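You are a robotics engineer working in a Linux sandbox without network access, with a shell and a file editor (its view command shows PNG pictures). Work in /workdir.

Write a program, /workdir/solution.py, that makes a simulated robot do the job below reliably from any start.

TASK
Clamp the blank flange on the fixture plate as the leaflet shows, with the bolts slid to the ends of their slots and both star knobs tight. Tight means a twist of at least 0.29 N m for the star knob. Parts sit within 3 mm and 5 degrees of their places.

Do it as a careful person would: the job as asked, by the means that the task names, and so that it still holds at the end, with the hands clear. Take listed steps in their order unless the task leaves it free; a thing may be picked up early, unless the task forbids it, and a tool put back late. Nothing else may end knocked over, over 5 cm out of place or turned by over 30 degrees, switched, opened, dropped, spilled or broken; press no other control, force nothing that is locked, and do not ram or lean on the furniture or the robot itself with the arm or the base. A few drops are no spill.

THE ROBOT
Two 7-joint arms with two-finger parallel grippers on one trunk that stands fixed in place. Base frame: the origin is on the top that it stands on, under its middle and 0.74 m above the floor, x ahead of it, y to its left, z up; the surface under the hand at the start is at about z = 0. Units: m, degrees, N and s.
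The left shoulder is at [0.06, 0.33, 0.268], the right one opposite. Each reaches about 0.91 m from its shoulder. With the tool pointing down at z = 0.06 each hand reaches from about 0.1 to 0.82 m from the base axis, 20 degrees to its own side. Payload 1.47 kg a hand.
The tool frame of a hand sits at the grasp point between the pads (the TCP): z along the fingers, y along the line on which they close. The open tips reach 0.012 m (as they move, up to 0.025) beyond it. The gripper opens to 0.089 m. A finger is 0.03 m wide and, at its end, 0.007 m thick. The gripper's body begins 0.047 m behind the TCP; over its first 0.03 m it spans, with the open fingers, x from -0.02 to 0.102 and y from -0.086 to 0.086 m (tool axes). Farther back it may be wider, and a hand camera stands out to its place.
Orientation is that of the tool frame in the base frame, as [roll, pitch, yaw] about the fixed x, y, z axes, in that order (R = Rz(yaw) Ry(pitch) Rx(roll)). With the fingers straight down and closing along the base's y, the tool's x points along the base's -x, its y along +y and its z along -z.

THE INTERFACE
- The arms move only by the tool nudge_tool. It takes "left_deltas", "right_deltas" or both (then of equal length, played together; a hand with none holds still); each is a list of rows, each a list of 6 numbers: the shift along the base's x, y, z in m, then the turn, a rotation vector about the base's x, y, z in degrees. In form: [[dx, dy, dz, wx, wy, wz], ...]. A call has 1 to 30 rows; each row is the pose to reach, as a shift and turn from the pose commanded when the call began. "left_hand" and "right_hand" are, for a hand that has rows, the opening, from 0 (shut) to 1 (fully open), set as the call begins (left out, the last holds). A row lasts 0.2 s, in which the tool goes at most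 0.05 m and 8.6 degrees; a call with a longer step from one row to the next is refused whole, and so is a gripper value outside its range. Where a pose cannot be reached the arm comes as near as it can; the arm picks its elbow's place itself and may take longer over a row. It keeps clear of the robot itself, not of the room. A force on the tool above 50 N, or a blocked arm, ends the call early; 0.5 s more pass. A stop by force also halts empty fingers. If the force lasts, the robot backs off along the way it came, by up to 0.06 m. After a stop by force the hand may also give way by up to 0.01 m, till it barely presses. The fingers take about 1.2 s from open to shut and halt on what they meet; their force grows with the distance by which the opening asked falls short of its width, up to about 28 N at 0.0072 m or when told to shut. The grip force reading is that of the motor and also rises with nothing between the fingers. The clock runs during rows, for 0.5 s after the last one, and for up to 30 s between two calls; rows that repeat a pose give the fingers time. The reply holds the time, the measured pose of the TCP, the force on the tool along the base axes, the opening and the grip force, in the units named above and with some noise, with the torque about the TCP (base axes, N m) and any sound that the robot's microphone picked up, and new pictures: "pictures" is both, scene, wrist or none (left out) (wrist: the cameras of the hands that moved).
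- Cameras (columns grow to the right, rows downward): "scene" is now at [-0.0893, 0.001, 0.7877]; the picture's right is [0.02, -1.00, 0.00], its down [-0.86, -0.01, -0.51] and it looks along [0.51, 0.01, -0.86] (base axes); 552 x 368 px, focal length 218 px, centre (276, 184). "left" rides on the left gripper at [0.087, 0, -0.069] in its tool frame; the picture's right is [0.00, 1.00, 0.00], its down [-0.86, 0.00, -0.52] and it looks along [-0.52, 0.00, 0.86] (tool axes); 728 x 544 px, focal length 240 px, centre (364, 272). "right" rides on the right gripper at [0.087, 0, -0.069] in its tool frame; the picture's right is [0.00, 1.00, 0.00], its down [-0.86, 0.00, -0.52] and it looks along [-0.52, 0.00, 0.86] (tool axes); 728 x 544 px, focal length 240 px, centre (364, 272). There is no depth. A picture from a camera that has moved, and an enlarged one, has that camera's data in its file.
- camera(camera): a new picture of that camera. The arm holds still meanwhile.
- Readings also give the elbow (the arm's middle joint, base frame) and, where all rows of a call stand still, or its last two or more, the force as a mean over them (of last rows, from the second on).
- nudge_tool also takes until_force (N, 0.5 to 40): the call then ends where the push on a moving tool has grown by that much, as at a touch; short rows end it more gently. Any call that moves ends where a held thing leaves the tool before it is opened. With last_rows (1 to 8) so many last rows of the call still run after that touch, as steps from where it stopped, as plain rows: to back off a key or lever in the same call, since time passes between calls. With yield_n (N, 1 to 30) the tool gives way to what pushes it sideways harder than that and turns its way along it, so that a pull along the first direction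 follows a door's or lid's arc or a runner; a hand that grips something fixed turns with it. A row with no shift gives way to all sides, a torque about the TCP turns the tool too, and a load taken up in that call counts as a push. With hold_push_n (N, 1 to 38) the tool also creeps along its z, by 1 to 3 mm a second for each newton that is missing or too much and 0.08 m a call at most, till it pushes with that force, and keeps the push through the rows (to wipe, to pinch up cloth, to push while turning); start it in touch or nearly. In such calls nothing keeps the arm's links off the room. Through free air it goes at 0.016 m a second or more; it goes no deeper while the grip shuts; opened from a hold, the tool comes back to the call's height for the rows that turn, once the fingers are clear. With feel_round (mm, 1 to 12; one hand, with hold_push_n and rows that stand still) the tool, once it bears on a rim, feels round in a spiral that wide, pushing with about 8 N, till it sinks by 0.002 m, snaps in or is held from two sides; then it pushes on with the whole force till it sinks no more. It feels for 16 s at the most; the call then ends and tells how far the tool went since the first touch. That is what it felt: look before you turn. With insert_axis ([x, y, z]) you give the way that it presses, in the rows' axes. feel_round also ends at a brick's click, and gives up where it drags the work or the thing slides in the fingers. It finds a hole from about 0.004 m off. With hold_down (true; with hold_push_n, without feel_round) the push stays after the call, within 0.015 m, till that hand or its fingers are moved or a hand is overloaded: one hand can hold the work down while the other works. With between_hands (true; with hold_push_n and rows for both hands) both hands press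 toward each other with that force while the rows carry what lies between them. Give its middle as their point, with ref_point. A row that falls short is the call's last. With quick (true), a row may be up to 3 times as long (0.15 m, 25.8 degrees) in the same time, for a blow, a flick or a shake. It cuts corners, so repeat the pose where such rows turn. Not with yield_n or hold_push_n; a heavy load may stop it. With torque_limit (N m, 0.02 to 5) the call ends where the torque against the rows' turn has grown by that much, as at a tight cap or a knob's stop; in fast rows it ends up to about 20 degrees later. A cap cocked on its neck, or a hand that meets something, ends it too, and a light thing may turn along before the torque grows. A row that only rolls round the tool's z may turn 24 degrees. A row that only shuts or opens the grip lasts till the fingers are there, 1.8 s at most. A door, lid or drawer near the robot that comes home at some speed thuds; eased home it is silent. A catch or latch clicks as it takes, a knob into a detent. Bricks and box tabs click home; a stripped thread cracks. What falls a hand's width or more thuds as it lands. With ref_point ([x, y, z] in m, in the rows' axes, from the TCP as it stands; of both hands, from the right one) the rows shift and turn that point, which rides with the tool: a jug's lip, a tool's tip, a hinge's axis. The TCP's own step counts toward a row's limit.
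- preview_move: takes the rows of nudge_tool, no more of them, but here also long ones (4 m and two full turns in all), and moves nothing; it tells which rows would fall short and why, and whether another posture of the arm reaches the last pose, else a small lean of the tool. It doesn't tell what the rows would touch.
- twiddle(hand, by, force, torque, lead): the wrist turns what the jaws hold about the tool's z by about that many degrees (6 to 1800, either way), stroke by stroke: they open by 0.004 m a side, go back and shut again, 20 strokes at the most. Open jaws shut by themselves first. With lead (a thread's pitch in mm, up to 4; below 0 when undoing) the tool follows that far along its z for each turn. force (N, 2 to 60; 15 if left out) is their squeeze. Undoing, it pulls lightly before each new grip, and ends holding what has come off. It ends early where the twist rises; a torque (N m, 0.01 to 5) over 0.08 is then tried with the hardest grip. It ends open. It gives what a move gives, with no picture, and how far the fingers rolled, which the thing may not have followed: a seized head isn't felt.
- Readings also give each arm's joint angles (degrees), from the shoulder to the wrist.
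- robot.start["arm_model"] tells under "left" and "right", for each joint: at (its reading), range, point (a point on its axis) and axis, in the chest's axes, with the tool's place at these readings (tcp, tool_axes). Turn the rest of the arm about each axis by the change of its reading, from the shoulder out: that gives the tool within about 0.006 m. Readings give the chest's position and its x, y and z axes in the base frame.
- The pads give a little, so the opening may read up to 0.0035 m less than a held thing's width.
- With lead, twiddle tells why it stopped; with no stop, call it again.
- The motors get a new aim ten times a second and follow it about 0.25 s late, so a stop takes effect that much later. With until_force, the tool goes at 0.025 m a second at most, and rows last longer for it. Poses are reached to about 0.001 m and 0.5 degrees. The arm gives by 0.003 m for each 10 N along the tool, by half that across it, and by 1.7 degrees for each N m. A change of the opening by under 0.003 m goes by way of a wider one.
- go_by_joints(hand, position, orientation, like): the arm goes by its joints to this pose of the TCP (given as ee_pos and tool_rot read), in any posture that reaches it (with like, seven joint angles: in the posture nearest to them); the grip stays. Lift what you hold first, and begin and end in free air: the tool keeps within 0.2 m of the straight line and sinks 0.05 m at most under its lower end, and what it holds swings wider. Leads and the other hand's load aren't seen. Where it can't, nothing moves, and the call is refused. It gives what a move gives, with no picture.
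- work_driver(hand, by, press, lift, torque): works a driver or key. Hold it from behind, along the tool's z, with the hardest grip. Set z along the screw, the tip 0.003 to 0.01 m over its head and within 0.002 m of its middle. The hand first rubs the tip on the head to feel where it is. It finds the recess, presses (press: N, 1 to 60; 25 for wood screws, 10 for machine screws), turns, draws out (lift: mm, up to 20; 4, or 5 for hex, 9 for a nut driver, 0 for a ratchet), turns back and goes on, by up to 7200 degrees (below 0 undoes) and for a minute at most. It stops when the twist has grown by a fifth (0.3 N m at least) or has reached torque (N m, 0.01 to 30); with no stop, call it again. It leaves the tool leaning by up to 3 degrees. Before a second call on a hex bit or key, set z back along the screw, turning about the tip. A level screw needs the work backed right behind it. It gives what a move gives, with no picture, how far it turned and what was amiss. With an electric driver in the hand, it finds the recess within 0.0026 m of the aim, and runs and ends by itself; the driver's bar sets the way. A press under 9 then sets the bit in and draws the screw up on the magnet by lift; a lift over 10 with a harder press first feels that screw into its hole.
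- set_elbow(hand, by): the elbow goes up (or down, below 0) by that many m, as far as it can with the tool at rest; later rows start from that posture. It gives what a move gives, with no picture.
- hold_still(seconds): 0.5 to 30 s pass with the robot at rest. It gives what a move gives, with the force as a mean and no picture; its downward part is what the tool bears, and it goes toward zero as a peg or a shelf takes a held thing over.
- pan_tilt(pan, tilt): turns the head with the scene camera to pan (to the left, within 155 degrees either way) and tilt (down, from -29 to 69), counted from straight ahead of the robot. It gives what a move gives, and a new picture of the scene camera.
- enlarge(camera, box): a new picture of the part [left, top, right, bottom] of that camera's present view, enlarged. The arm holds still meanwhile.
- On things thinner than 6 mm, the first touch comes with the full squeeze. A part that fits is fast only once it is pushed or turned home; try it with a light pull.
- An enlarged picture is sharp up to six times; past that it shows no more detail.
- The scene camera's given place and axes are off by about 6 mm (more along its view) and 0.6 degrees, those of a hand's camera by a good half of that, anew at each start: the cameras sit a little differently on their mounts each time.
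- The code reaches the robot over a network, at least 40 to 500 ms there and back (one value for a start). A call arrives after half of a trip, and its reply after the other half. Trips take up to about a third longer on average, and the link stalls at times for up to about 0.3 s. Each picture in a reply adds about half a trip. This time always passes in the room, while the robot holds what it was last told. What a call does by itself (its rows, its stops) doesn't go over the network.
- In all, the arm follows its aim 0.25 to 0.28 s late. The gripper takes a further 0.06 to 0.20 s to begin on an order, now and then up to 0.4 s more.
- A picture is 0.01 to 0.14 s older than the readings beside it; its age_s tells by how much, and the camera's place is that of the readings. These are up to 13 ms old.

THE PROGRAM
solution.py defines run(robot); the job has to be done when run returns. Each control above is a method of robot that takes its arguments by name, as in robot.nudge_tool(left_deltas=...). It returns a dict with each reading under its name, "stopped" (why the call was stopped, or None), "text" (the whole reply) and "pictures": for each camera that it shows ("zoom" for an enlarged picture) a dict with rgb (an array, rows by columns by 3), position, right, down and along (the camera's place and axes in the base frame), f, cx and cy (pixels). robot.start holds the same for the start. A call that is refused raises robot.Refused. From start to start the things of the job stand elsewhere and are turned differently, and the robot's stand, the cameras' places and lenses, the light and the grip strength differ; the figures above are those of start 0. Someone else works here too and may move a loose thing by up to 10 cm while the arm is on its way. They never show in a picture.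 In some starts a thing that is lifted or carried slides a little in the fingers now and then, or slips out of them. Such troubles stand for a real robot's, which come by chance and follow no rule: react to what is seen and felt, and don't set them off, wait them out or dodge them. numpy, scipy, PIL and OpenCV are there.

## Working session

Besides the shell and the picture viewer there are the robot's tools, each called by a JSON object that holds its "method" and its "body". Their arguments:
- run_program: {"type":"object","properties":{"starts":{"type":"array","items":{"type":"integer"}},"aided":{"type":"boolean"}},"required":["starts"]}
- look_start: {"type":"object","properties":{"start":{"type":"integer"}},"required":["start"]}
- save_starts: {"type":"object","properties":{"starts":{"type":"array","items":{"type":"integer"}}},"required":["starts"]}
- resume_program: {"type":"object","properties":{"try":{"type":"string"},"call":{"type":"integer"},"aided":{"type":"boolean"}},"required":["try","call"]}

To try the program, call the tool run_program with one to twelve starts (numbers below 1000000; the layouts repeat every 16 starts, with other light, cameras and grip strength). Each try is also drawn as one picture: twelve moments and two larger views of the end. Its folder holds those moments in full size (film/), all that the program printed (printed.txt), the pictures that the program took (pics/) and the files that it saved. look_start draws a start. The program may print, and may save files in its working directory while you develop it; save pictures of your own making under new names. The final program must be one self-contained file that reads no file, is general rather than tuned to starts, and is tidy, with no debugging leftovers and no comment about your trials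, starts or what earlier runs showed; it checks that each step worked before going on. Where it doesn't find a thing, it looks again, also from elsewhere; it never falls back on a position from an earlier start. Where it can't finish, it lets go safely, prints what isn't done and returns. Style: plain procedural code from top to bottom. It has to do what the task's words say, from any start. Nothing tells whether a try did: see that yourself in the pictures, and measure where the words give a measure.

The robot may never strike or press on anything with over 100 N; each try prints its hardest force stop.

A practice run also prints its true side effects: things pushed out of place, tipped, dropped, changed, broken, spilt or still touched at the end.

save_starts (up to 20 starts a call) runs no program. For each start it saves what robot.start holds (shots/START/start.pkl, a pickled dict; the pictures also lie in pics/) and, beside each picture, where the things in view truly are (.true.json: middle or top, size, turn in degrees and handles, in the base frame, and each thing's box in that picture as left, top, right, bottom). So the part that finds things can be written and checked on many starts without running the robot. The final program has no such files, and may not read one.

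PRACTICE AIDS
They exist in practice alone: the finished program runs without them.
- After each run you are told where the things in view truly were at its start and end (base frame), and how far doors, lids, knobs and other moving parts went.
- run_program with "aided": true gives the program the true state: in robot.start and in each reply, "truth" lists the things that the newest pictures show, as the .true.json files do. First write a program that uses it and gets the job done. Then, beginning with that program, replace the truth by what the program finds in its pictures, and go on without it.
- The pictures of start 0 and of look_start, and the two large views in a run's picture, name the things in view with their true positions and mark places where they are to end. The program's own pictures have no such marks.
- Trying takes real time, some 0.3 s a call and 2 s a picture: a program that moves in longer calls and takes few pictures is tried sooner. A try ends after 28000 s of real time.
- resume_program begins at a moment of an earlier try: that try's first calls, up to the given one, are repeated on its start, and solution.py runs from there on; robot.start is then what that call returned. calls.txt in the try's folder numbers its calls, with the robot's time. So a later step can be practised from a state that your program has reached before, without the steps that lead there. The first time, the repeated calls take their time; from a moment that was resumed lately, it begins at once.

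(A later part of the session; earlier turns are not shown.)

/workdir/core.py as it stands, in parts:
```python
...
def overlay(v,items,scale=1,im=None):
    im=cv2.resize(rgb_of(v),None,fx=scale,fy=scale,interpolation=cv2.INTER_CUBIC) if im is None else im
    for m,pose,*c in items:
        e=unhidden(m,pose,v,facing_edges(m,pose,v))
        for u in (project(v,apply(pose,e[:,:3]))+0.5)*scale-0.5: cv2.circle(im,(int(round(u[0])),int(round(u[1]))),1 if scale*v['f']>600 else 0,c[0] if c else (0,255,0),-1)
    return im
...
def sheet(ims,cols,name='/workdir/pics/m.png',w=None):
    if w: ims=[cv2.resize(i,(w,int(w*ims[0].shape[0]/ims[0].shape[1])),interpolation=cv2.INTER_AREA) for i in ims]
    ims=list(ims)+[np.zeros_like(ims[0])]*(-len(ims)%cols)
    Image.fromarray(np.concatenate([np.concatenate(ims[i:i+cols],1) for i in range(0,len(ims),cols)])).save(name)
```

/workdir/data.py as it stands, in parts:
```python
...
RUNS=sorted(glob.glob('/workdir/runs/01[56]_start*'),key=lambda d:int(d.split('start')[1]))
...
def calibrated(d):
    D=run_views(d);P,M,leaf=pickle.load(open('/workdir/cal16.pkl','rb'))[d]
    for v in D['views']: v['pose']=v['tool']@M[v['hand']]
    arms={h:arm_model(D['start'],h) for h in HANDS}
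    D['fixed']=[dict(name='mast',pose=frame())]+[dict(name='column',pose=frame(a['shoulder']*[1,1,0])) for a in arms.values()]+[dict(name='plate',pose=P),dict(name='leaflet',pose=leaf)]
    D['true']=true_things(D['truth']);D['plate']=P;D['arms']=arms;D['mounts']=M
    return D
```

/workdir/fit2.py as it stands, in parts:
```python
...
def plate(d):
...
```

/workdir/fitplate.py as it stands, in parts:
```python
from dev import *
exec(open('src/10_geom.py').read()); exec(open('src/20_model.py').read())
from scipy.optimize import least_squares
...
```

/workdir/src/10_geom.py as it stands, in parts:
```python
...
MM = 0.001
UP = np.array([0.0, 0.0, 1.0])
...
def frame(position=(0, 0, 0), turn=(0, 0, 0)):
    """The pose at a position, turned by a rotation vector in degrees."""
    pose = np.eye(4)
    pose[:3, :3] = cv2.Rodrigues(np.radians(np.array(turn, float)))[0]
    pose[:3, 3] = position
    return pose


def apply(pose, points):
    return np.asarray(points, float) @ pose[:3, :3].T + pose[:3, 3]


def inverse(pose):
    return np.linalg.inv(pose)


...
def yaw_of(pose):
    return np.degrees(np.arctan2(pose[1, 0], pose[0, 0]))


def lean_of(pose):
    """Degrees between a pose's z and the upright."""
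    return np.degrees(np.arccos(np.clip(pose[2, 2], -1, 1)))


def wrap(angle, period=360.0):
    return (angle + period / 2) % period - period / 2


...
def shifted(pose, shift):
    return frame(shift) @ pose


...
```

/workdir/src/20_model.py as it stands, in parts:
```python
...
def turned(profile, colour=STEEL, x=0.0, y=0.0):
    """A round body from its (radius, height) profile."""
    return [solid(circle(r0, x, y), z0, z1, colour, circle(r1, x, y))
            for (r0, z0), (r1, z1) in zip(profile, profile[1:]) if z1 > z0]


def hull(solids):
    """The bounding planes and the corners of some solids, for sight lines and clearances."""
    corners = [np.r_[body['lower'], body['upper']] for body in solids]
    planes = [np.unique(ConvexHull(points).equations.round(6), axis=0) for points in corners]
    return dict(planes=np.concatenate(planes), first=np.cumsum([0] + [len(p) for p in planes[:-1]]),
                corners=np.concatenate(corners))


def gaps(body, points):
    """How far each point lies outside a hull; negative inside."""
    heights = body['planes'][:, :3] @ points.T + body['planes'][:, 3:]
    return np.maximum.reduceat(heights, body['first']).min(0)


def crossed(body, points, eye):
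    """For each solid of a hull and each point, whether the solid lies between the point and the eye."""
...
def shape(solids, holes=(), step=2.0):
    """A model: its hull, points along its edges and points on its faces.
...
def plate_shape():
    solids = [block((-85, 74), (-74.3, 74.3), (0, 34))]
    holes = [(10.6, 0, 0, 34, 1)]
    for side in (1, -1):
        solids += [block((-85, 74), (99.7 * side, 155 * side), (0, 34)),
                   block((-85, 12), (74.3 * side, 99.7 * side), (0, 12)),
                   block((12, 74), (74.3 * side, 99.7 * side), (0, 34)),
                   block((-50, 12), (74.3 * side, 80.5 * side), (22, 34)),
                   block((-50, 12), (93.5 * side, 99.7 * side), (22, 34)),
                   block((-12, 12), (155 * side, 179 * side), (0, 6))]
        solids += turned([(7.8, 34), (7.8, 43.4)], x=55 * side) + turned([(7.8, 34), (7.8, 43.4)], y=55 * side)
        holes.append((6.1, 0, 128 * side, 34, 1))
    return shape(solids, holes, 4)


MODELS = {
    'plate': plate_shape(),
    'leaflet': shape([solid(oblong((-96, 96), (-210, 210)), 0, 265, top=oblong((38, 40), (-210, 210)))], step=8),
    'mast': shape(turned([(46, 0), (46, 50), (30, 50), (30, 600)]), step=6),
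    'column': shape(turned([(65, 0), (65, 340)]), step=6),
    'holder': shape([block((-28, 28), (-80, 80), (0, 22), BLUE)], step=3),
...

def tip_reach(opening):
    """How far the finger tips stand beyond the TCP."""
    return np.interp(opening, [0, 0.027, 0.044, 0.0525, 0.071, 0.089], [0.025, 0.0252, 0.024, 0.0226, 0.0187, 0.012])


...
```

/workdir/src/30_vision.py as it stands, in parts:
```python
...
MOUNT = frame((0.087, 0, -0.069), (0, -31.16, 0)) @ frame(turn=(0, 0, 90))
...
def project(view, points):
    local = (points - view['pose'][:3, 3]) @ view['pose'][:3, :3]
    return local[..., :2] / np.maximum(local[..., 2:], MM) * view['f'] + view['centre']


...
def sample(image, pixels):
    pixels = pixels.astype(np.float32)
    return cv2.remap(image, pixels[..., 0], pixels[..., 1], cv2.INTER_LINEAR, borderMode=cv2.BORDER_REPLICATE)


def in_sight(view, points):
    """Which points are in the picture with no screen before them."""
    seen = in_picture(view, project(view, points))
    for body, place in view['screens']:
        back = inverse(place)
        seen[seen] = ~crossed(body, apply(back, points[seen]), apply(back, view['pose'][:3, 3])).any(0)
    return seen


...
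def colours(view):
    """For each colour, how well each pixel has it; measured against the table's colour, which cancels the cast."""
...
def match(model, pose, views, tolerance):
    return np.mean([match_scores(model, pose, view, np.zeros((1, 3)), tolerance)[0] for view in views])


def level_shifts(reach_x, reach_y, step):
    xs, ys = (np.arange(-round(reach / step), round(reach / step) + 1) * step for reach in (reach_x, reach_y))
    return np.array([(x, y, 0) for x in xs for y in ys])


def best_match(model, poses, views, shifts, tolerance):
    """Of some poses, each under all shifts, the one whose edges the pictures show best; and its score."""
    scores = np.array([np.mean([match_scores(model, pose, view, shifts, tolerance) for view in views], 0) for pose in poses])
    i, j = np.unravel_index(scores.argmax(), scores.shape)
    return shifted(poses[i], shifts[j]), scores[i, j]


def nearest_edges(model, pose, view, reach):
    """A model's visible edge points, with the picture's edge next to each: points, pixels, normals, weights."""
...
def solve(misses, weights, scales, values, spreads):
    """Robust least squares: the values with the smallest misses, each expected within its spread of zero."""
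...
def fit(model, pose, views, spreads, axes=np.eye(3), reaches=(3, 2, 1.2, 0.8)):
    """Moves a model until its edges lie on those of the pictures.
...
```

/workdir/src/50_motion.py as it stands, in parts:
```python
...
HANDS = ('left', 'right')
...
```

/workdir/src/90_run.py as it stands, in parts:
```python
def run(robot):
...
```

View /workdir/pics/m.png

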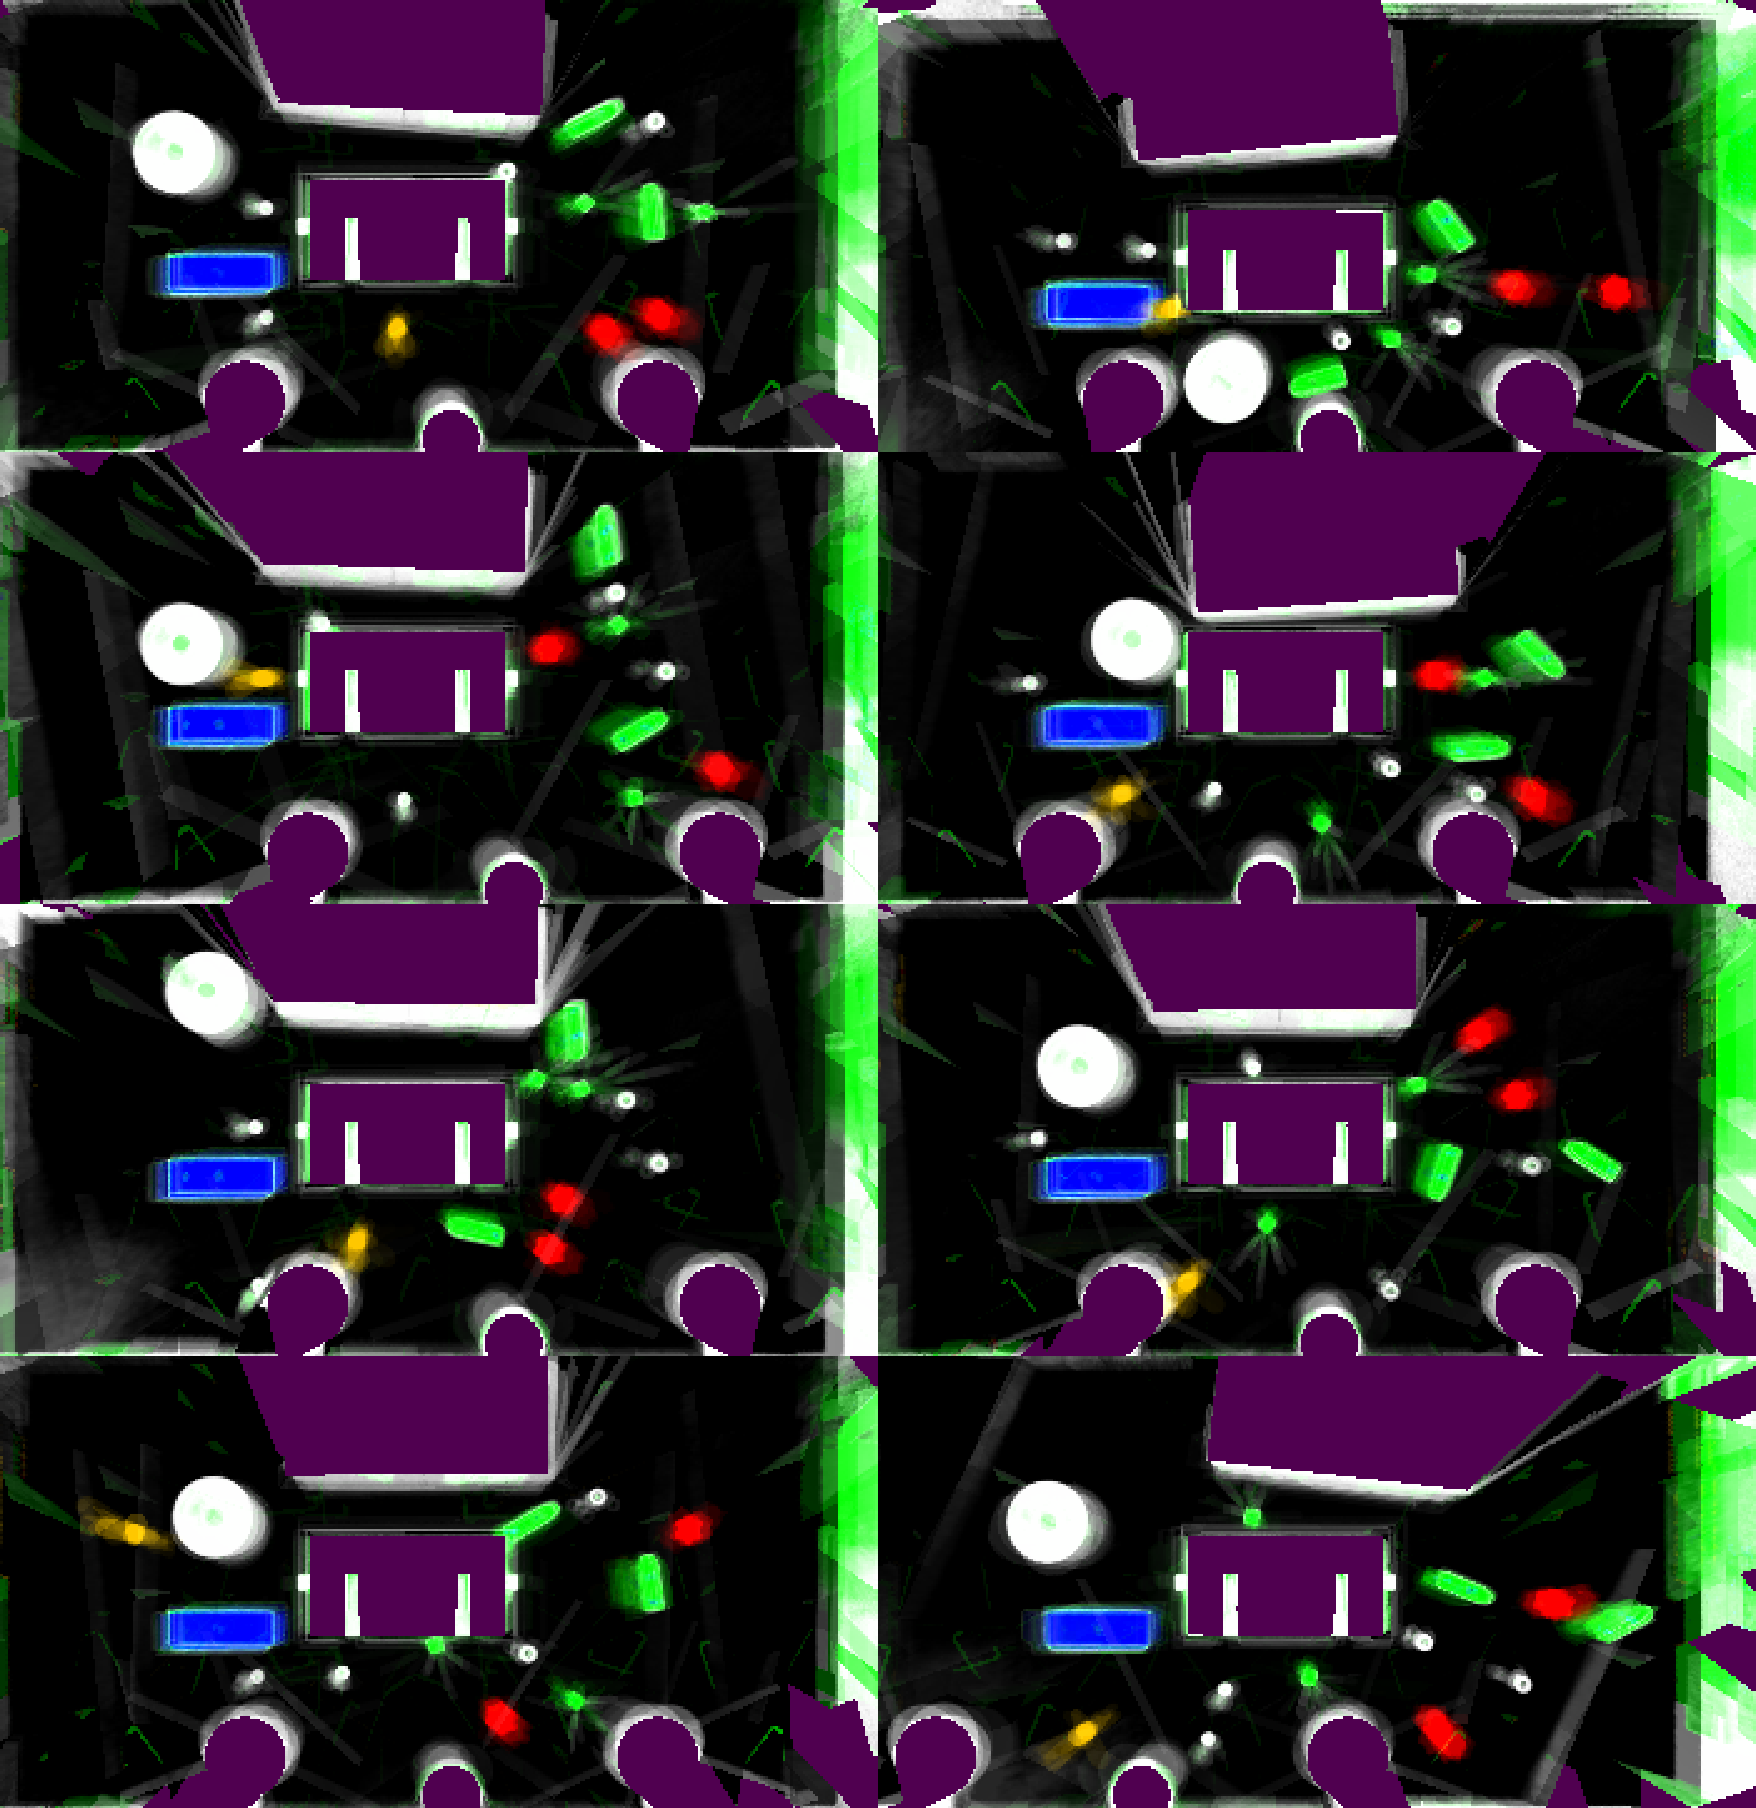

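```bash
cd /workdir && python3 - <<'E'
s=open('src/20_model.py').read()
s=s.replace('''    return dict(planes=np.concatenate(planes), first=np.cumsum([0] + [len(p) for p in planes[:-1]]),
                corners=np.concatenate(corners))''','''    corners = np.concatenate(corners)
    box = dict(planes=np.c_[np.r_[np.eye(3), -np.eye(3)], np.r_[-corners.max(0), corners.min(0)]], first=[0])
    return dict(planes=np.concatenate(planes), first=np.cumsum([0] + [len(p) for p in planes[:-1]]), corners=corners, box=box)''')
s=s.replace("(-85, 74)","(-85, 75)").replace("(12, 74)","(12, 75)")
s=s.replace("'column': shape(turned([(65, 0), (65, 340)]), step=6)","'column': shape(turned([(64, 0), (64, 18), (46, 18), (46, 150), (64, 170), (64, 340)]), step=5)")
s=s.replace('''

def tip_reach''','''

# What stands loose on the table, large things first, and the turn after which each looks the same.
COUNTS = dict(holder=1, flange=1, knob=2, plug=1, strap=2, bolt=2, post=2, washer=2)
PERIODS = dict(holder=180, knob=60, strap=360, bolt=90)

# The turns that take a part from upright into the other ways in which it can lie.
FALLS = dict(bolt=[(0, 94.9, 0)], post=[(0, 90, 0)], plug=[(0, 90, 0), (0, 180, 0)], flange=[(0, 180, 0)],
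             strap=[(90, 0, 0), (-90, 0, 0)], washer=[(0, 90, 0)], knob=[(0, 58, 0), (0, 180, 0)], holder=[])


def resting_poses(name, fallen=False):
    """The poses in which a part can rest with its middle over the origin."""
    model, poses = MODELS[name], []
    for turn in FALLS[name] if fallen else [(0, 0, 0)]:
        pose = frame(turn=turn) @ frame(-model['middle'])
        corners = apply(pose, model['corners'])
        period = 360 if 0 < lean_of(pose) < 179 else PERIODS.get(name, 1)
        count = int(np.ceil(np.radians(period) * np.hypot(*corners.T[:2]).max() / 0.007))
        poses += [frame(-UP * corners[:, 2].min(), UP * yaw) @ pose for yaw in np.arange(count) * period / count]
    return poses


def tip_reach''',1)
open('src/20_model.py','w').write(s)
s=open('src/30_vision.py').read()
s=s.replace('''        back = inverse(place)
        seen[seen] = ~crossed(body, apply(back, points[seen]), apply(back, view['pose'][:3, 3])).any(0)
''','''        local, eye = apply(inverse(place), points), apply(inverse(place), view['pose'][:3, 3])
        doubtful = seen & crossed(body['box'], local, eye)[0]
        if doubtful.any():
            seen[doubtful] = ~crossed(body, local[doubtful], eye).any(0)
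''')
open('src/30_vision.py','w').write(s)
E
cat > src/35_find.py <<'E'


def calibrate(plate, views):
    """The plate's pose and both cameras' places on the hands, from hand pictures that show the plate."""
    model = MODELS['plate']

    def placed(values):
        return shifted(plate, np.r_[values[12:14] * MM, 0]) @ frame(turn=UP * values[14])

    def mounts(values):
        return {hand: MOUNT @ frame(errors[:3] * MM, errors[3:]) for hand, errors in zip(HANDS, values[:12].reshape(2, 6))}

    def corrected(values):
        mount = mounts(values)
        return [dict(view, pose=view['tool'] @ mount[view['hand']]) for view in views]

    def misses(values):
        pose = placed(values)
        return np.concatenate([((project(view, apply(pose, points)) - pixels) * normals).sum(1)
                               for view, (points, pixels, normals, _) in zip(corrected(values), found)])

    views = [view for view in views if in_sight(view, apply(plate, model['skin'][::10, :3])).mean() > 0.4]
    guesses = [best_match(model, [plate], [view], level_shifts(0.036, 0.036, 0.003), 0.004)[0] for view in views]
    found = [nearest_edges(model, fit(model, guess, [view], [8, 8, 8, 1, 1, 1.5], reaches=(6, 4, 3)), view, 2 * MM)
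             for guess, view in zip(guesses, views)]
    values, spreads = np.zeros(15), np.array([5, 5, 5, 0.6, 0.6, 0.6] * 2 + [20, 20, 2])
    for reach in (3, 2, 1.5, 1, 1):
        values = solve(misses, np.concatenate([edges[3] for edges in found]), 0.2 + reach / 4, values, spreads)
        found = [nearest_edges(model, placed(values), view, reach * MM) for view in corrected(values)]
    return placed(values), mounts(values), match(model, placed(values), corrected(values), 1.5 * MM)


def table_colour(views, plate):
    ground = apply(plate, level_shifts(0.2, 0.45, 0.02) + UP * MM)
    return np.median(np.concatenate([sample(view['image'], project(view, ground)[None])[0, in_sight(view, ground)] for view in views]), 0)


def colour_votes(views, cells):
    """For each colour and each cell of the table, how well the pictures agree that a thing of that colour is there."""
    votes, total = np.zeros((5, *cells.shape)), 0.0
    for view in views:
        seen = in_sight(view, cells.reshape(-1, 3) + UP * 0.012).reshape(cells.shape[:2])
        weights = seen / ((cells - view['pose'][:3, 3]) ** 2).sum(2)
        total = total + weights
        for level, height in enumerate((0.008, 0.015, 0.03)):
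            pixels = project(view, cells + UP * height)
            for colour, image in colours(view).items():
                votes[colour, ..., level] += sample(image, pixels) * weights
    return votes.max(3) / (total + 1)


def best_views(views, model, pose, count):
    """The nearest pictures that show most of a model."""
    def worth(view):
        skin = model['skin'][::1 + len(model['skin']) // 60]
        skin = skin[((apply(inverse(pose), view['pose'][:3, 3]) - skin[:, :3]) * skin[:, 3:6]).sum(1) > 0]
        share = in_sight(view, apply(pose, skin[:, :3])).mean() if len(skin) else 0
        return (share > 0.5) * share ** 2 * view['f'] / np.linalg.norm(view['pose'][:3, 3] - pose[:3, 3])

    worths = np.array([worth(view) for view in views])
    return [views[i] for i in np.argsort(-worths)[:count] if worths[i] > 0]


def examine(name, poses, views, reach=0.016):
    """The best fit of a resting part near some poses, and its score."""
    model = MODELS[name]
    views = best_views(views, model, poses[0], 4)
    if not views:
        return poses[0], 0.0
    pose, _ = best_match(model, poses, views, level_shifts(reach, reach, 0.002), 0.0025)
    pose = fit(model, pose, views, [3, 3, 0, 0, 0, 8])
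    return pose, match(model, pose, views, 0.002)


def room_at(things, points):
    """How far each point is from the nearest thing."""
    return np.min([gaps(MODELS[thing['name']]['box' if thing['name'] == 'plate' else 'whole'], apply(inverse(thing['pose']), points)) for thing in things], 0)


def detect(views, known, wanted, middle, reach, fallen=False):
    """Finds the wanted numbers of parts on a stretch of the table, apart from the known things."""
    cells = (level_shifts(*reach, 0.004) + middle * [1, 1, 0]).reshape(2 * round(reach[0] / 0.004) + 1, -1, 3)
    votes, found = colour_votes(views, cells), []
    for name, count in wanted.items():
        model, marked = MODELS[name], votes[MODELS[name]['colour']] > 0.55
        marked[marked] = room_at(known + found, cells[marked] + UP * 0.007) > 0.003
        heat = ndimage.gaussian_filter(marked * votes[model['colour']], np.ptp(model['corners'][:, 0]) / 0.016)
        peaks = (heat == ndimage.maximum_filter(heat, 7)) & (heat > 0.2)
        seeds = cells[peaks][np.argsort(-heat[peaks])[:16]]
        options = [examine(name, [shifted(pose, seed) for pose in resting_poses(name, fallen)], views) for seed in seeds]
        DBG.append((name, options))
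        for pose, score in sorted(options, key=lambda option: -option[1]):
            free = room_at(known + found, apply(pose, model['skin'][:, :3])).min() > -0.004
            if score > 0.3 and free and sum(part['name'] == name for part in found) < count:
                found.append(dict(name=name, pose=pose))
    return found
DBG=[]
E
python3 - <<'E'
s=open('/workdir/src/35_find.py').read()
s=s.replace('''    return np.min([gaps(MODELS[thing['name']]['box' if thing['name'] == 'plate' else 'whole'], apply(inverse(thing['pose']), points)) for thing in things], 0)''',
'''    return np.min([gaps(MODELS[thing['name']], apply(inverse(thing['pose']), points)) for thing in things], 0)''')
open('/workdir/src/35_find.py','w').write(s)
E
cat > t9.py <<'E'
from data import *
def prepare(d):
    D=calibrated(d);leaf=D['fixed'][-1]
    old=leaf['pose'];m=MODELS['leaflet']
    V=best_views(D['views'],m,old,8)
    p,sc=best_match(m,[old@frame(turn=UP*y) for y in (-4,-2,0,2,4)],V,level_shifts(0.04,0.024,0.004),0.005)
    leaf['pose']=p=fit(m,p,V,[5,5,0,0,0,2],reaches=(6,4,3))
    tl=[t for t in D['truth'] if t['name']=='leaflet'][0]
    print(d,'leaflet',len(V),(old[:2,3]-tl['centre'][:2]).round(3),(p[:2,3]-tl['centre'][:2]).round(3),round(yaw_of(p)-90-tl['yaw'],1),round(sc,2))
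    for v in D['views']: v['screens']+=[(MODELS[t['name']],t['pose']) for t in D['fixed']]
    for h in HANDS:
        V=[v for v in D['views'] if v['hand']==h];tab=table_colour(V,D['plate'])
        for v in V: v['table']=tab
    return D
if __name__=='__main__':
  for d in RUNS[int(sys.argv[1])::2]:
    D=prepare(d);t=time.time();DBG.clear()
    F=detect(D['views'],D['fixed'],COUNTS,np.array([0.34,D['plate'][1,3]-0.04,0]),(0.32,0.6))
    out=f'  {len(F)} {time.time()-t:.0f}s'
    for name,opts in DBG:
        T=[t for t in D['true'] if t['name']==name];good=[];bad=[0]
        for p,s in opts:
            e=[(np.linalg.norm(p[:2,3]-t['pose'][:2,3])*1000,wrap(yaw_of(p)-yaw_of(t['pose']),PERIODS.get(name,1))) for t in T];e=min(e)
            if e[0]<6: good.append(f'{s:.2f}({e[0]:.1f},{e[1]:.0f})')
            else: bad.append(s)
        out+=f' | {name} {" ".join(good)} x{max(bad):.2f}'
    print(out,flush=True)
E
export OMP_NUM_THREADS=1 OPENBLAS_NUM_THREADS=1; (python3 t9.py 0 > a.txt & python3 t9.py 1 > b.txt; wait); cat a.txt b.txt
```

```text
/workdir/runs/015_start0 leaflet 1 [ 0.01  -0.007] [ 0.    -0.003] 0.5 0.88
  12 27s | holder  x0.59 | flange 0.76(0.6,-0) x0.00 | knob 0.63(0.8,-1) 0.58(0.4,-1) x0.00 | plug 0.82(0.2,-0) x0.00 | strap 0.72(0.5,0) 0.69(0.4,0) x0.00 | bolt 0.46(0.5,1) 0.53(0.6,0) x0.13 | post 0.39(0.3,0) 0.30(1.7,0) x0.16 | washer 0.66(0.8,0) 0.71(0.6,0) x0.47
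/workdir/runs/015_start34 leaflet 2 [ 0.013 -0.001] [ 0.    -0.001] -0.6 0.79
  13 26s | holder  x0.59 | flange 0.70(0.7,-0) x0.00 | knob 0.66(1.0,-1) 0.55(0.9,-1) x0.00 | plug 0.74(0.1,0) x0.00 | strap 0.55(1.2,-0) 0.68(0.2,0) x0.00 | bolt 0.37(0.7,-2) 0.41(0.4,-0) x0.11 | post 0.42(0.6,-0) 0.32(0.7,0) x0.20 | washer 0.64(0.4,-0) 0.68(0.7,0) x0.47
/workdir/runs/015_start68 leaflet 2 [0.02  0.009] [ 0.006 -0.001] -0.4 0.85
  12 26s | holder  x0.53 | flange 0.56(1.6,0) x0.01 | knob 0.79(0.2,1) 0.74(0.5,-0) x0.00 | plug 0.73(0.6,-0) x0.00 | strap 0.54(0.7,-1) 0.75(0.4,-0) x0.00 | bolt 0.51(0.5,1) 0.46(0.3,-0) x0.09 | post 0.23(0.2,0) 0.37(0.5,0) x0.23 | washer 0.67(0.2,0) 0.77(0.7,-0) x0.64
/workdir/runs/015_start102 leaflet 1 [0.003 0.011] [ 0.002 -0.003] -0.1 0.88
  12 29s | holder  x0.60 | flange 0.71(0.7,-0) x0.00 | knob 0.74(0.7,-1) 0.67(0.5,-0) x0.00 | plug 0.64(0.8,-0) x0.03 | strap 0.66(0.2,-0) 0.67(0.2,0) x0.00 | bolt 0.35(0.4,2) 0.47(0.5,0) x0.12 | post 0.44(0.4,0) 0.27(1.2,0) x0.16 | washer 0.58(1.0,-0) 0.72(0.7,0) x0.47
/workdir/runs/016_start136 leaflet 2 [ 0.024 -0.007] [ 0.001 -0.003] -0.4 0.74
  13 28s | holder  x0.56 | flange 0.70(0.4,0) x0.02 | knob 0.62(0.2,-1) 0.63(0.1,0) x0.00 | plug 0.65(0.6,-0) x0.00 | strap 0.52(0.5,0) 0.64(0.6,0) x0.00 | bolt 0.48(0.4,-0) 0.42(0.6,-1) x0.11 | post 0.49(0.1,-0) 0.34(0.7,0) x0.20 | washer 0.73(0.3,-0) 0.56(0.7,0) x0.50
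/workdir/runs/016_start170 leaflet 3 [-0.004 -0.002] [ 0.004 -0.   ] 1.0 0.76
  13 40s | holder  x0.61 | flange 0.69(0.7,0) x0.03 | knob 0.56(0.5,1) 0.43(1.7,-3) x0.00 | plug 0.69(0.7,0) x0.00 | strap 0.51(1.4,0) 0.54(1.1,-0) x0.06 | bolt 0.51(0.5,0) 0.47(0.9,-2) x0.11 | post 0.52(0.4,0) 0.40(0.8,0) x0.15 | washer 0.69(0.6,0) 0.57(1.0,0) x0.43
/workdir/runs/016_start204 leaflet 3 [ 0.002 -0.006] [ 0.011 -0.001] 1.1 0.72
  13 32s | holder  x0.58 | flange 0.71(1.0,0) x0.00 | knob 0.62(0.4,0) 0.84(0.3,0) x0.00 | plug 0.63(0.5,-0) x0.00 | strap 0.66(0.3,-0) 0.57(0.6,-0) x0.00 | bolt 0.50(0.6,-4) 0.54(0.5,-0) x0.16 | post 0.38(0.3,0) 0.39(0.4,0) x0.26 | washer 0.50(0.5,-0) 0.65(1.2,-0) x0.45
/workdir/runs/015_start17 leaflet 4 [-0.002 -0.004] [ 0.001 -0.   ] 0.3 0.78
  13 26s | holder 0.80(0.2,-0) x0.00 | flange 0.77(0.4,-0) x0.00 | knob 0.59(0.8,0) 0.52(0.0,1) x0.00 | plug 0.73(1.1,-0) x0.00 | strap 0.79(1.1,-0) 0.74(0.7,0) x0.00 | bolt 0.46(1.0,0) 0.49(0.5,1) x0.13 | post 0.40(0.6,0) 0.41(0.4,-0) x0.23 | washer 0.50(0.3,0) 0.79(0.9,-0) x0.52
/workdir/runs/015_start51 leaflet 4 [ 0.006 -0.005] [0.005 0.001] 0.0 0.76
  13 29s | holder  x0.61 | flange 0.73(0.1,-0) x0.00 | knob 0.70(0.6,-1) 0.48(2.0,-0) x0.00 | plug 0.60(0.4,0) x0.00 | strap 0.62(1.0,0) 0.65(0.4,1) x0.00 | bolt 0.47(0.2,0) 0.51(0.5,-1) x0.12 | post 0.42(0.8,0) 0.38(0.5,0) x0.19 | washer 0.46(0.4,-0) 0.65(0.5,0) x0.46
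/workdir/runs/015_start85 leaflet 2 [ 0.017 -0.005] [ 0.004 -0.001] -0.9 0.74
  13 23s | holder  x0.52 | flange 0.74(0.3,-0) x0.00 | knob 0.55(0.9,-1) 0.66(0.5,-0) x0.00 | plug 0.56(1.0,0) x0.00 | strap 0.68(0.5,-0) 0.58(0.6,-0) x0.00 | bolt 0.46(0.3,-0) 0.51(0.7,1) x0.07 | post 0.49(0.3,-0) 0.40(0.5,0) x0.27 | washer 0.56(0.6,0) 0.60(0.9,-0) x0.52
/workdir/runs/015_start119 leaflet 2 [0.001 0.008] [0.003 0.   ] 1.0 0.92
  13 32s | holder 0.70(6.0,0) x0.57 | flange 0.74(0.4,0) x0.01 | knob 0.60(0.6,-0) 0.58(1.2,-0) x0.00 | plug 0.78(0.2,0) x0.00 | strap 0.51(1.6,-1) 0.73(0.2,0) x0.09 | bolt 0.48(0.6,0) 0.43(0.6,1) x0.09 | post 0.37(0.3,0) 0.37(0.4,0) x0.13 | washer 0.66(0.7,-0) 0.42(0.9,-0) x0.51
/workdir/runs/016_start153 leaflet 2 [-0.004  0.001] [ 0.001 -0.003] -0.0 0.77
  13 34s | holder  x0.63 | flange 0.71(0.4,0) x0.00 | knob 0.54(0.4,1) 0.64(0.4,1) x0.00 | plug 0.80(0.1,-0) x0.00 | strap 0.63(0.4,-0) 0.72(0.7,-0) x0.00 | bolt 0.51(0.5,-0) 0.42(0.6,0) x0.08 | post 0.51(0.3,0) 0.40(0.0,-0) x0.12 | washer 0.56(0.2,-0) 0.72(0.2,0) x0.47
/workdir/runs/016_start187 leaflet 3 [0.01  0.001] [0.001 0.003] -0.4 0.81
  13 33s | holder 0.82(0.1,0) x0.64 | flange 0.78(0.4,-0) x0.00 | knob 0.56(0.9,-0) 0.68(0.6,-0) x0.00 | plug 0.64(0.4,-0) x0.00 | strap 0.54(0.9,-0) 0.61(0.4,0) x0.00 | bolt 0.50(0.6,-0) 0.51(0.1,-0) x0.09 | post 0.43(0.5,0) 0.34(0.8,0) x0.18 | washer 0.60(1.2,-0) 0.76(0.6,0) x0.51
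numpy/_core/fromnumeric.py:3860: RuntimeWarning: Mean of empty slice.
  return _methods._mean(a, axis=axis, dtype=dtype,
numpy/_core/_methods.py:144: RuntimeWarning: invalid value encountered in scalar divide
  ret = ret.dtype.type(ret / rcount)
Traceback (most recent call last):
  File "/workdir/t9.py", line 17, in <module>
    D=prepare(d);t=time.time();DBG.clear()
  File "/workdir/t9.py", line 6, in prepare
    p,sc=best_match(m,[old@frame(turn=UP*y) for y in (-4,-2,0,2,4)],V,level_shifts(0.04,0.024,0.004),0.005)
         ~~~~~~~~~~^^^^^^^^^^^^^^^^^^^^^^^^^^^^^^^^^^^^^^^^^^^^^^^^^^^^^^^^^^^^^^^^^^^^^^^^^^^^^^^^^^^^^^^^
  File "/workdir/src/30_vision.py", line 147, in best_match
    i, j = np.unravel_index(scores.argmax(), scores.shape)
    ^^^^
ValueError: not enough values to unpack (expected 2, got 1)
numpy/_core/fromnumeric.py:3860: RuntimeWarning: Mean of empty slice.
  return _methods._mean(a, axis=axis, dtype=dtype,
numpy/_core/_methods.py:144: RuntimeWarning: invalid value encountered in scalar divide
  ret = ret.dtype.type(ret / rcount)
Traceback (most recent call last):
  File "/workdir/t9.py", line 17, in <module>
    D=prepare(d);t=time.time();DBG.clear()
  File "/workdir/t9.py", line 6, in prepare
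    p,sc=best_match(m,[old@frame(turn=UP*y) for y in (-4,-2,0,2,4)],V,level_shifts(0.04,0.024,0.004),0.005)
         ~~~~~~~~~~^^^^^^^^^^^^^^^^^^^^^^^^^^^^^^^^^^^^^^^^^^^^^^^^^^^^^^^^^^^^^^^^^^^^^^^^^^^^^^^^^^^^^^^^
  File "/workdir/src/30_vision.py", line 147, in best_match
    i, j = np.unravel_index(scores.argmax(), scores.shape)
    ^^^^
ValueError: not enough values to unpack (expected 2, got 1)
```

```bash
cd /workdir && cat > t10.py <<'E'
from t9 import *
D=prepare(RUNS[0]);ims=[]
for t in D['true']:
    if t['name'] in('post','holder'):
        m=MODELS[t['name']];print(t['name'],[x for x in D['truth'] if 'holder' in x['name']])
        for v in best_views(D['views'],m,t['pose'],6):
            c=project(v,apply(t['pose'],m['middle']));h=30 if t['name']=='post' else 110;s=150/h
            im=overlay(v,[(m,t['pose'])],s);im=np.pad(im,((150,150),(150,150),(0,0)));c=(c*s).astype(int)
            ims.append(im[c[1]:c[1]+300,c[0]:c[0]+300])
sheet(ims,6)
import cProfile,pstats
cProfile.run("detect(D['views'],D['fixed'],COUNTS,np.array([0.34,D['plate'][1,3]-0.04,0]),(0.32,0.6))",'p.out');pstats.Stats('p.out').sort_stats('cumtime').print_stats(16)
E
python3 t10.py | cut -c1-250
```

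```text
/workdir/runs/015_start0 leaflet 1 [ 0.01  -0.007] [ 0.    -0.003] 0.5 0.88
post [{'name': 'pin holder', 'centre': [0.265, 0.37, 0.011], 'size': [0.16, 0.056, 0.022], 'yaw': -90.0, 'tilt': 0, 'foot_top_z': [0.0, 0.022]}]
post [{'name': 'pin holder', 'centre': [0.265, 0.37, 0.011], 'size': [0.16, 0.056, 0.022], 'yaw': -90.0, 'tilt': 0, 'foot_top_z': [0.0, 0.022]}]
holder [{'name': 'pin holder', 'centre': [0.265, 0.37, 0.011], 'size': [0.16, 0.056, 0.022], 'yaw': -90.0, 'tilt': 0, 'foot_top_z': [0.0, 0.022]}]
Mon Dec 21 20:44:39 2026    p.out

         1958935 function calls in 34.612 seconds

   Ordered by: cumulative time
   List reduced from 186 to 16 due to restriction <16>

   ncalls  tottime  percall  cumtime  percall filename:lineno(function)
        1    0.000    0.000   34.612   34.612 {built-in method builtins.exec}
        1    0.000    0.000   34.612   34.612 <string>:1(<module>)
        1    0.014    0.014   34.612   34.612 /workdir/src/35_find.py:80(detect)
       44    0.002    0.000   26.580    0.604 /workdir/src/35_find.py:64(examine)
      916    0.028    0.000   20.058    0.022 /workdir/src/30_vision.py:129(match_scores)
       44    0.008    0.000   17.325    0.394 /workdir/src/30_vision.py:144(best_match)
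      916    1.899    0.002   14.268    0.016 /workdir/src/30_vision.py:82(edge_scores)
     3526    0.476    0.000   13.123    0.004 /workdir/src/30_vision.py:33(in_sight)
    26924    5.766    0.000   10.055    0.000 /workdir/src/20_model.py:52(crossed)
        1    0.226    0.226    7.494    7.494 /workdir/src/35_find.py:38(colour_votes)
     2536    0.227    0.000    7.430    0.003 /workdir/src/30_vision.py:44(unhidden)
      916    0.745    0.001    5.762    0.006 /workdir/src/30_vision.py:120(colour_scores)
    13592    5.445    0.000    5.445    0.000 /workdir/src/30_vision.py:15(project)
       44    0.022    0.001    4.743    0.108 /workdir/src/30_vision.py:183(fit)
      916    1.065    0.001    4.631    0.005 /workdir/src/30_vision.py:66(edge_field)
    54557    4.416    0.000    4.416    0.000 {method 'reduceat' of 'numpy.ufunc' objects}
```

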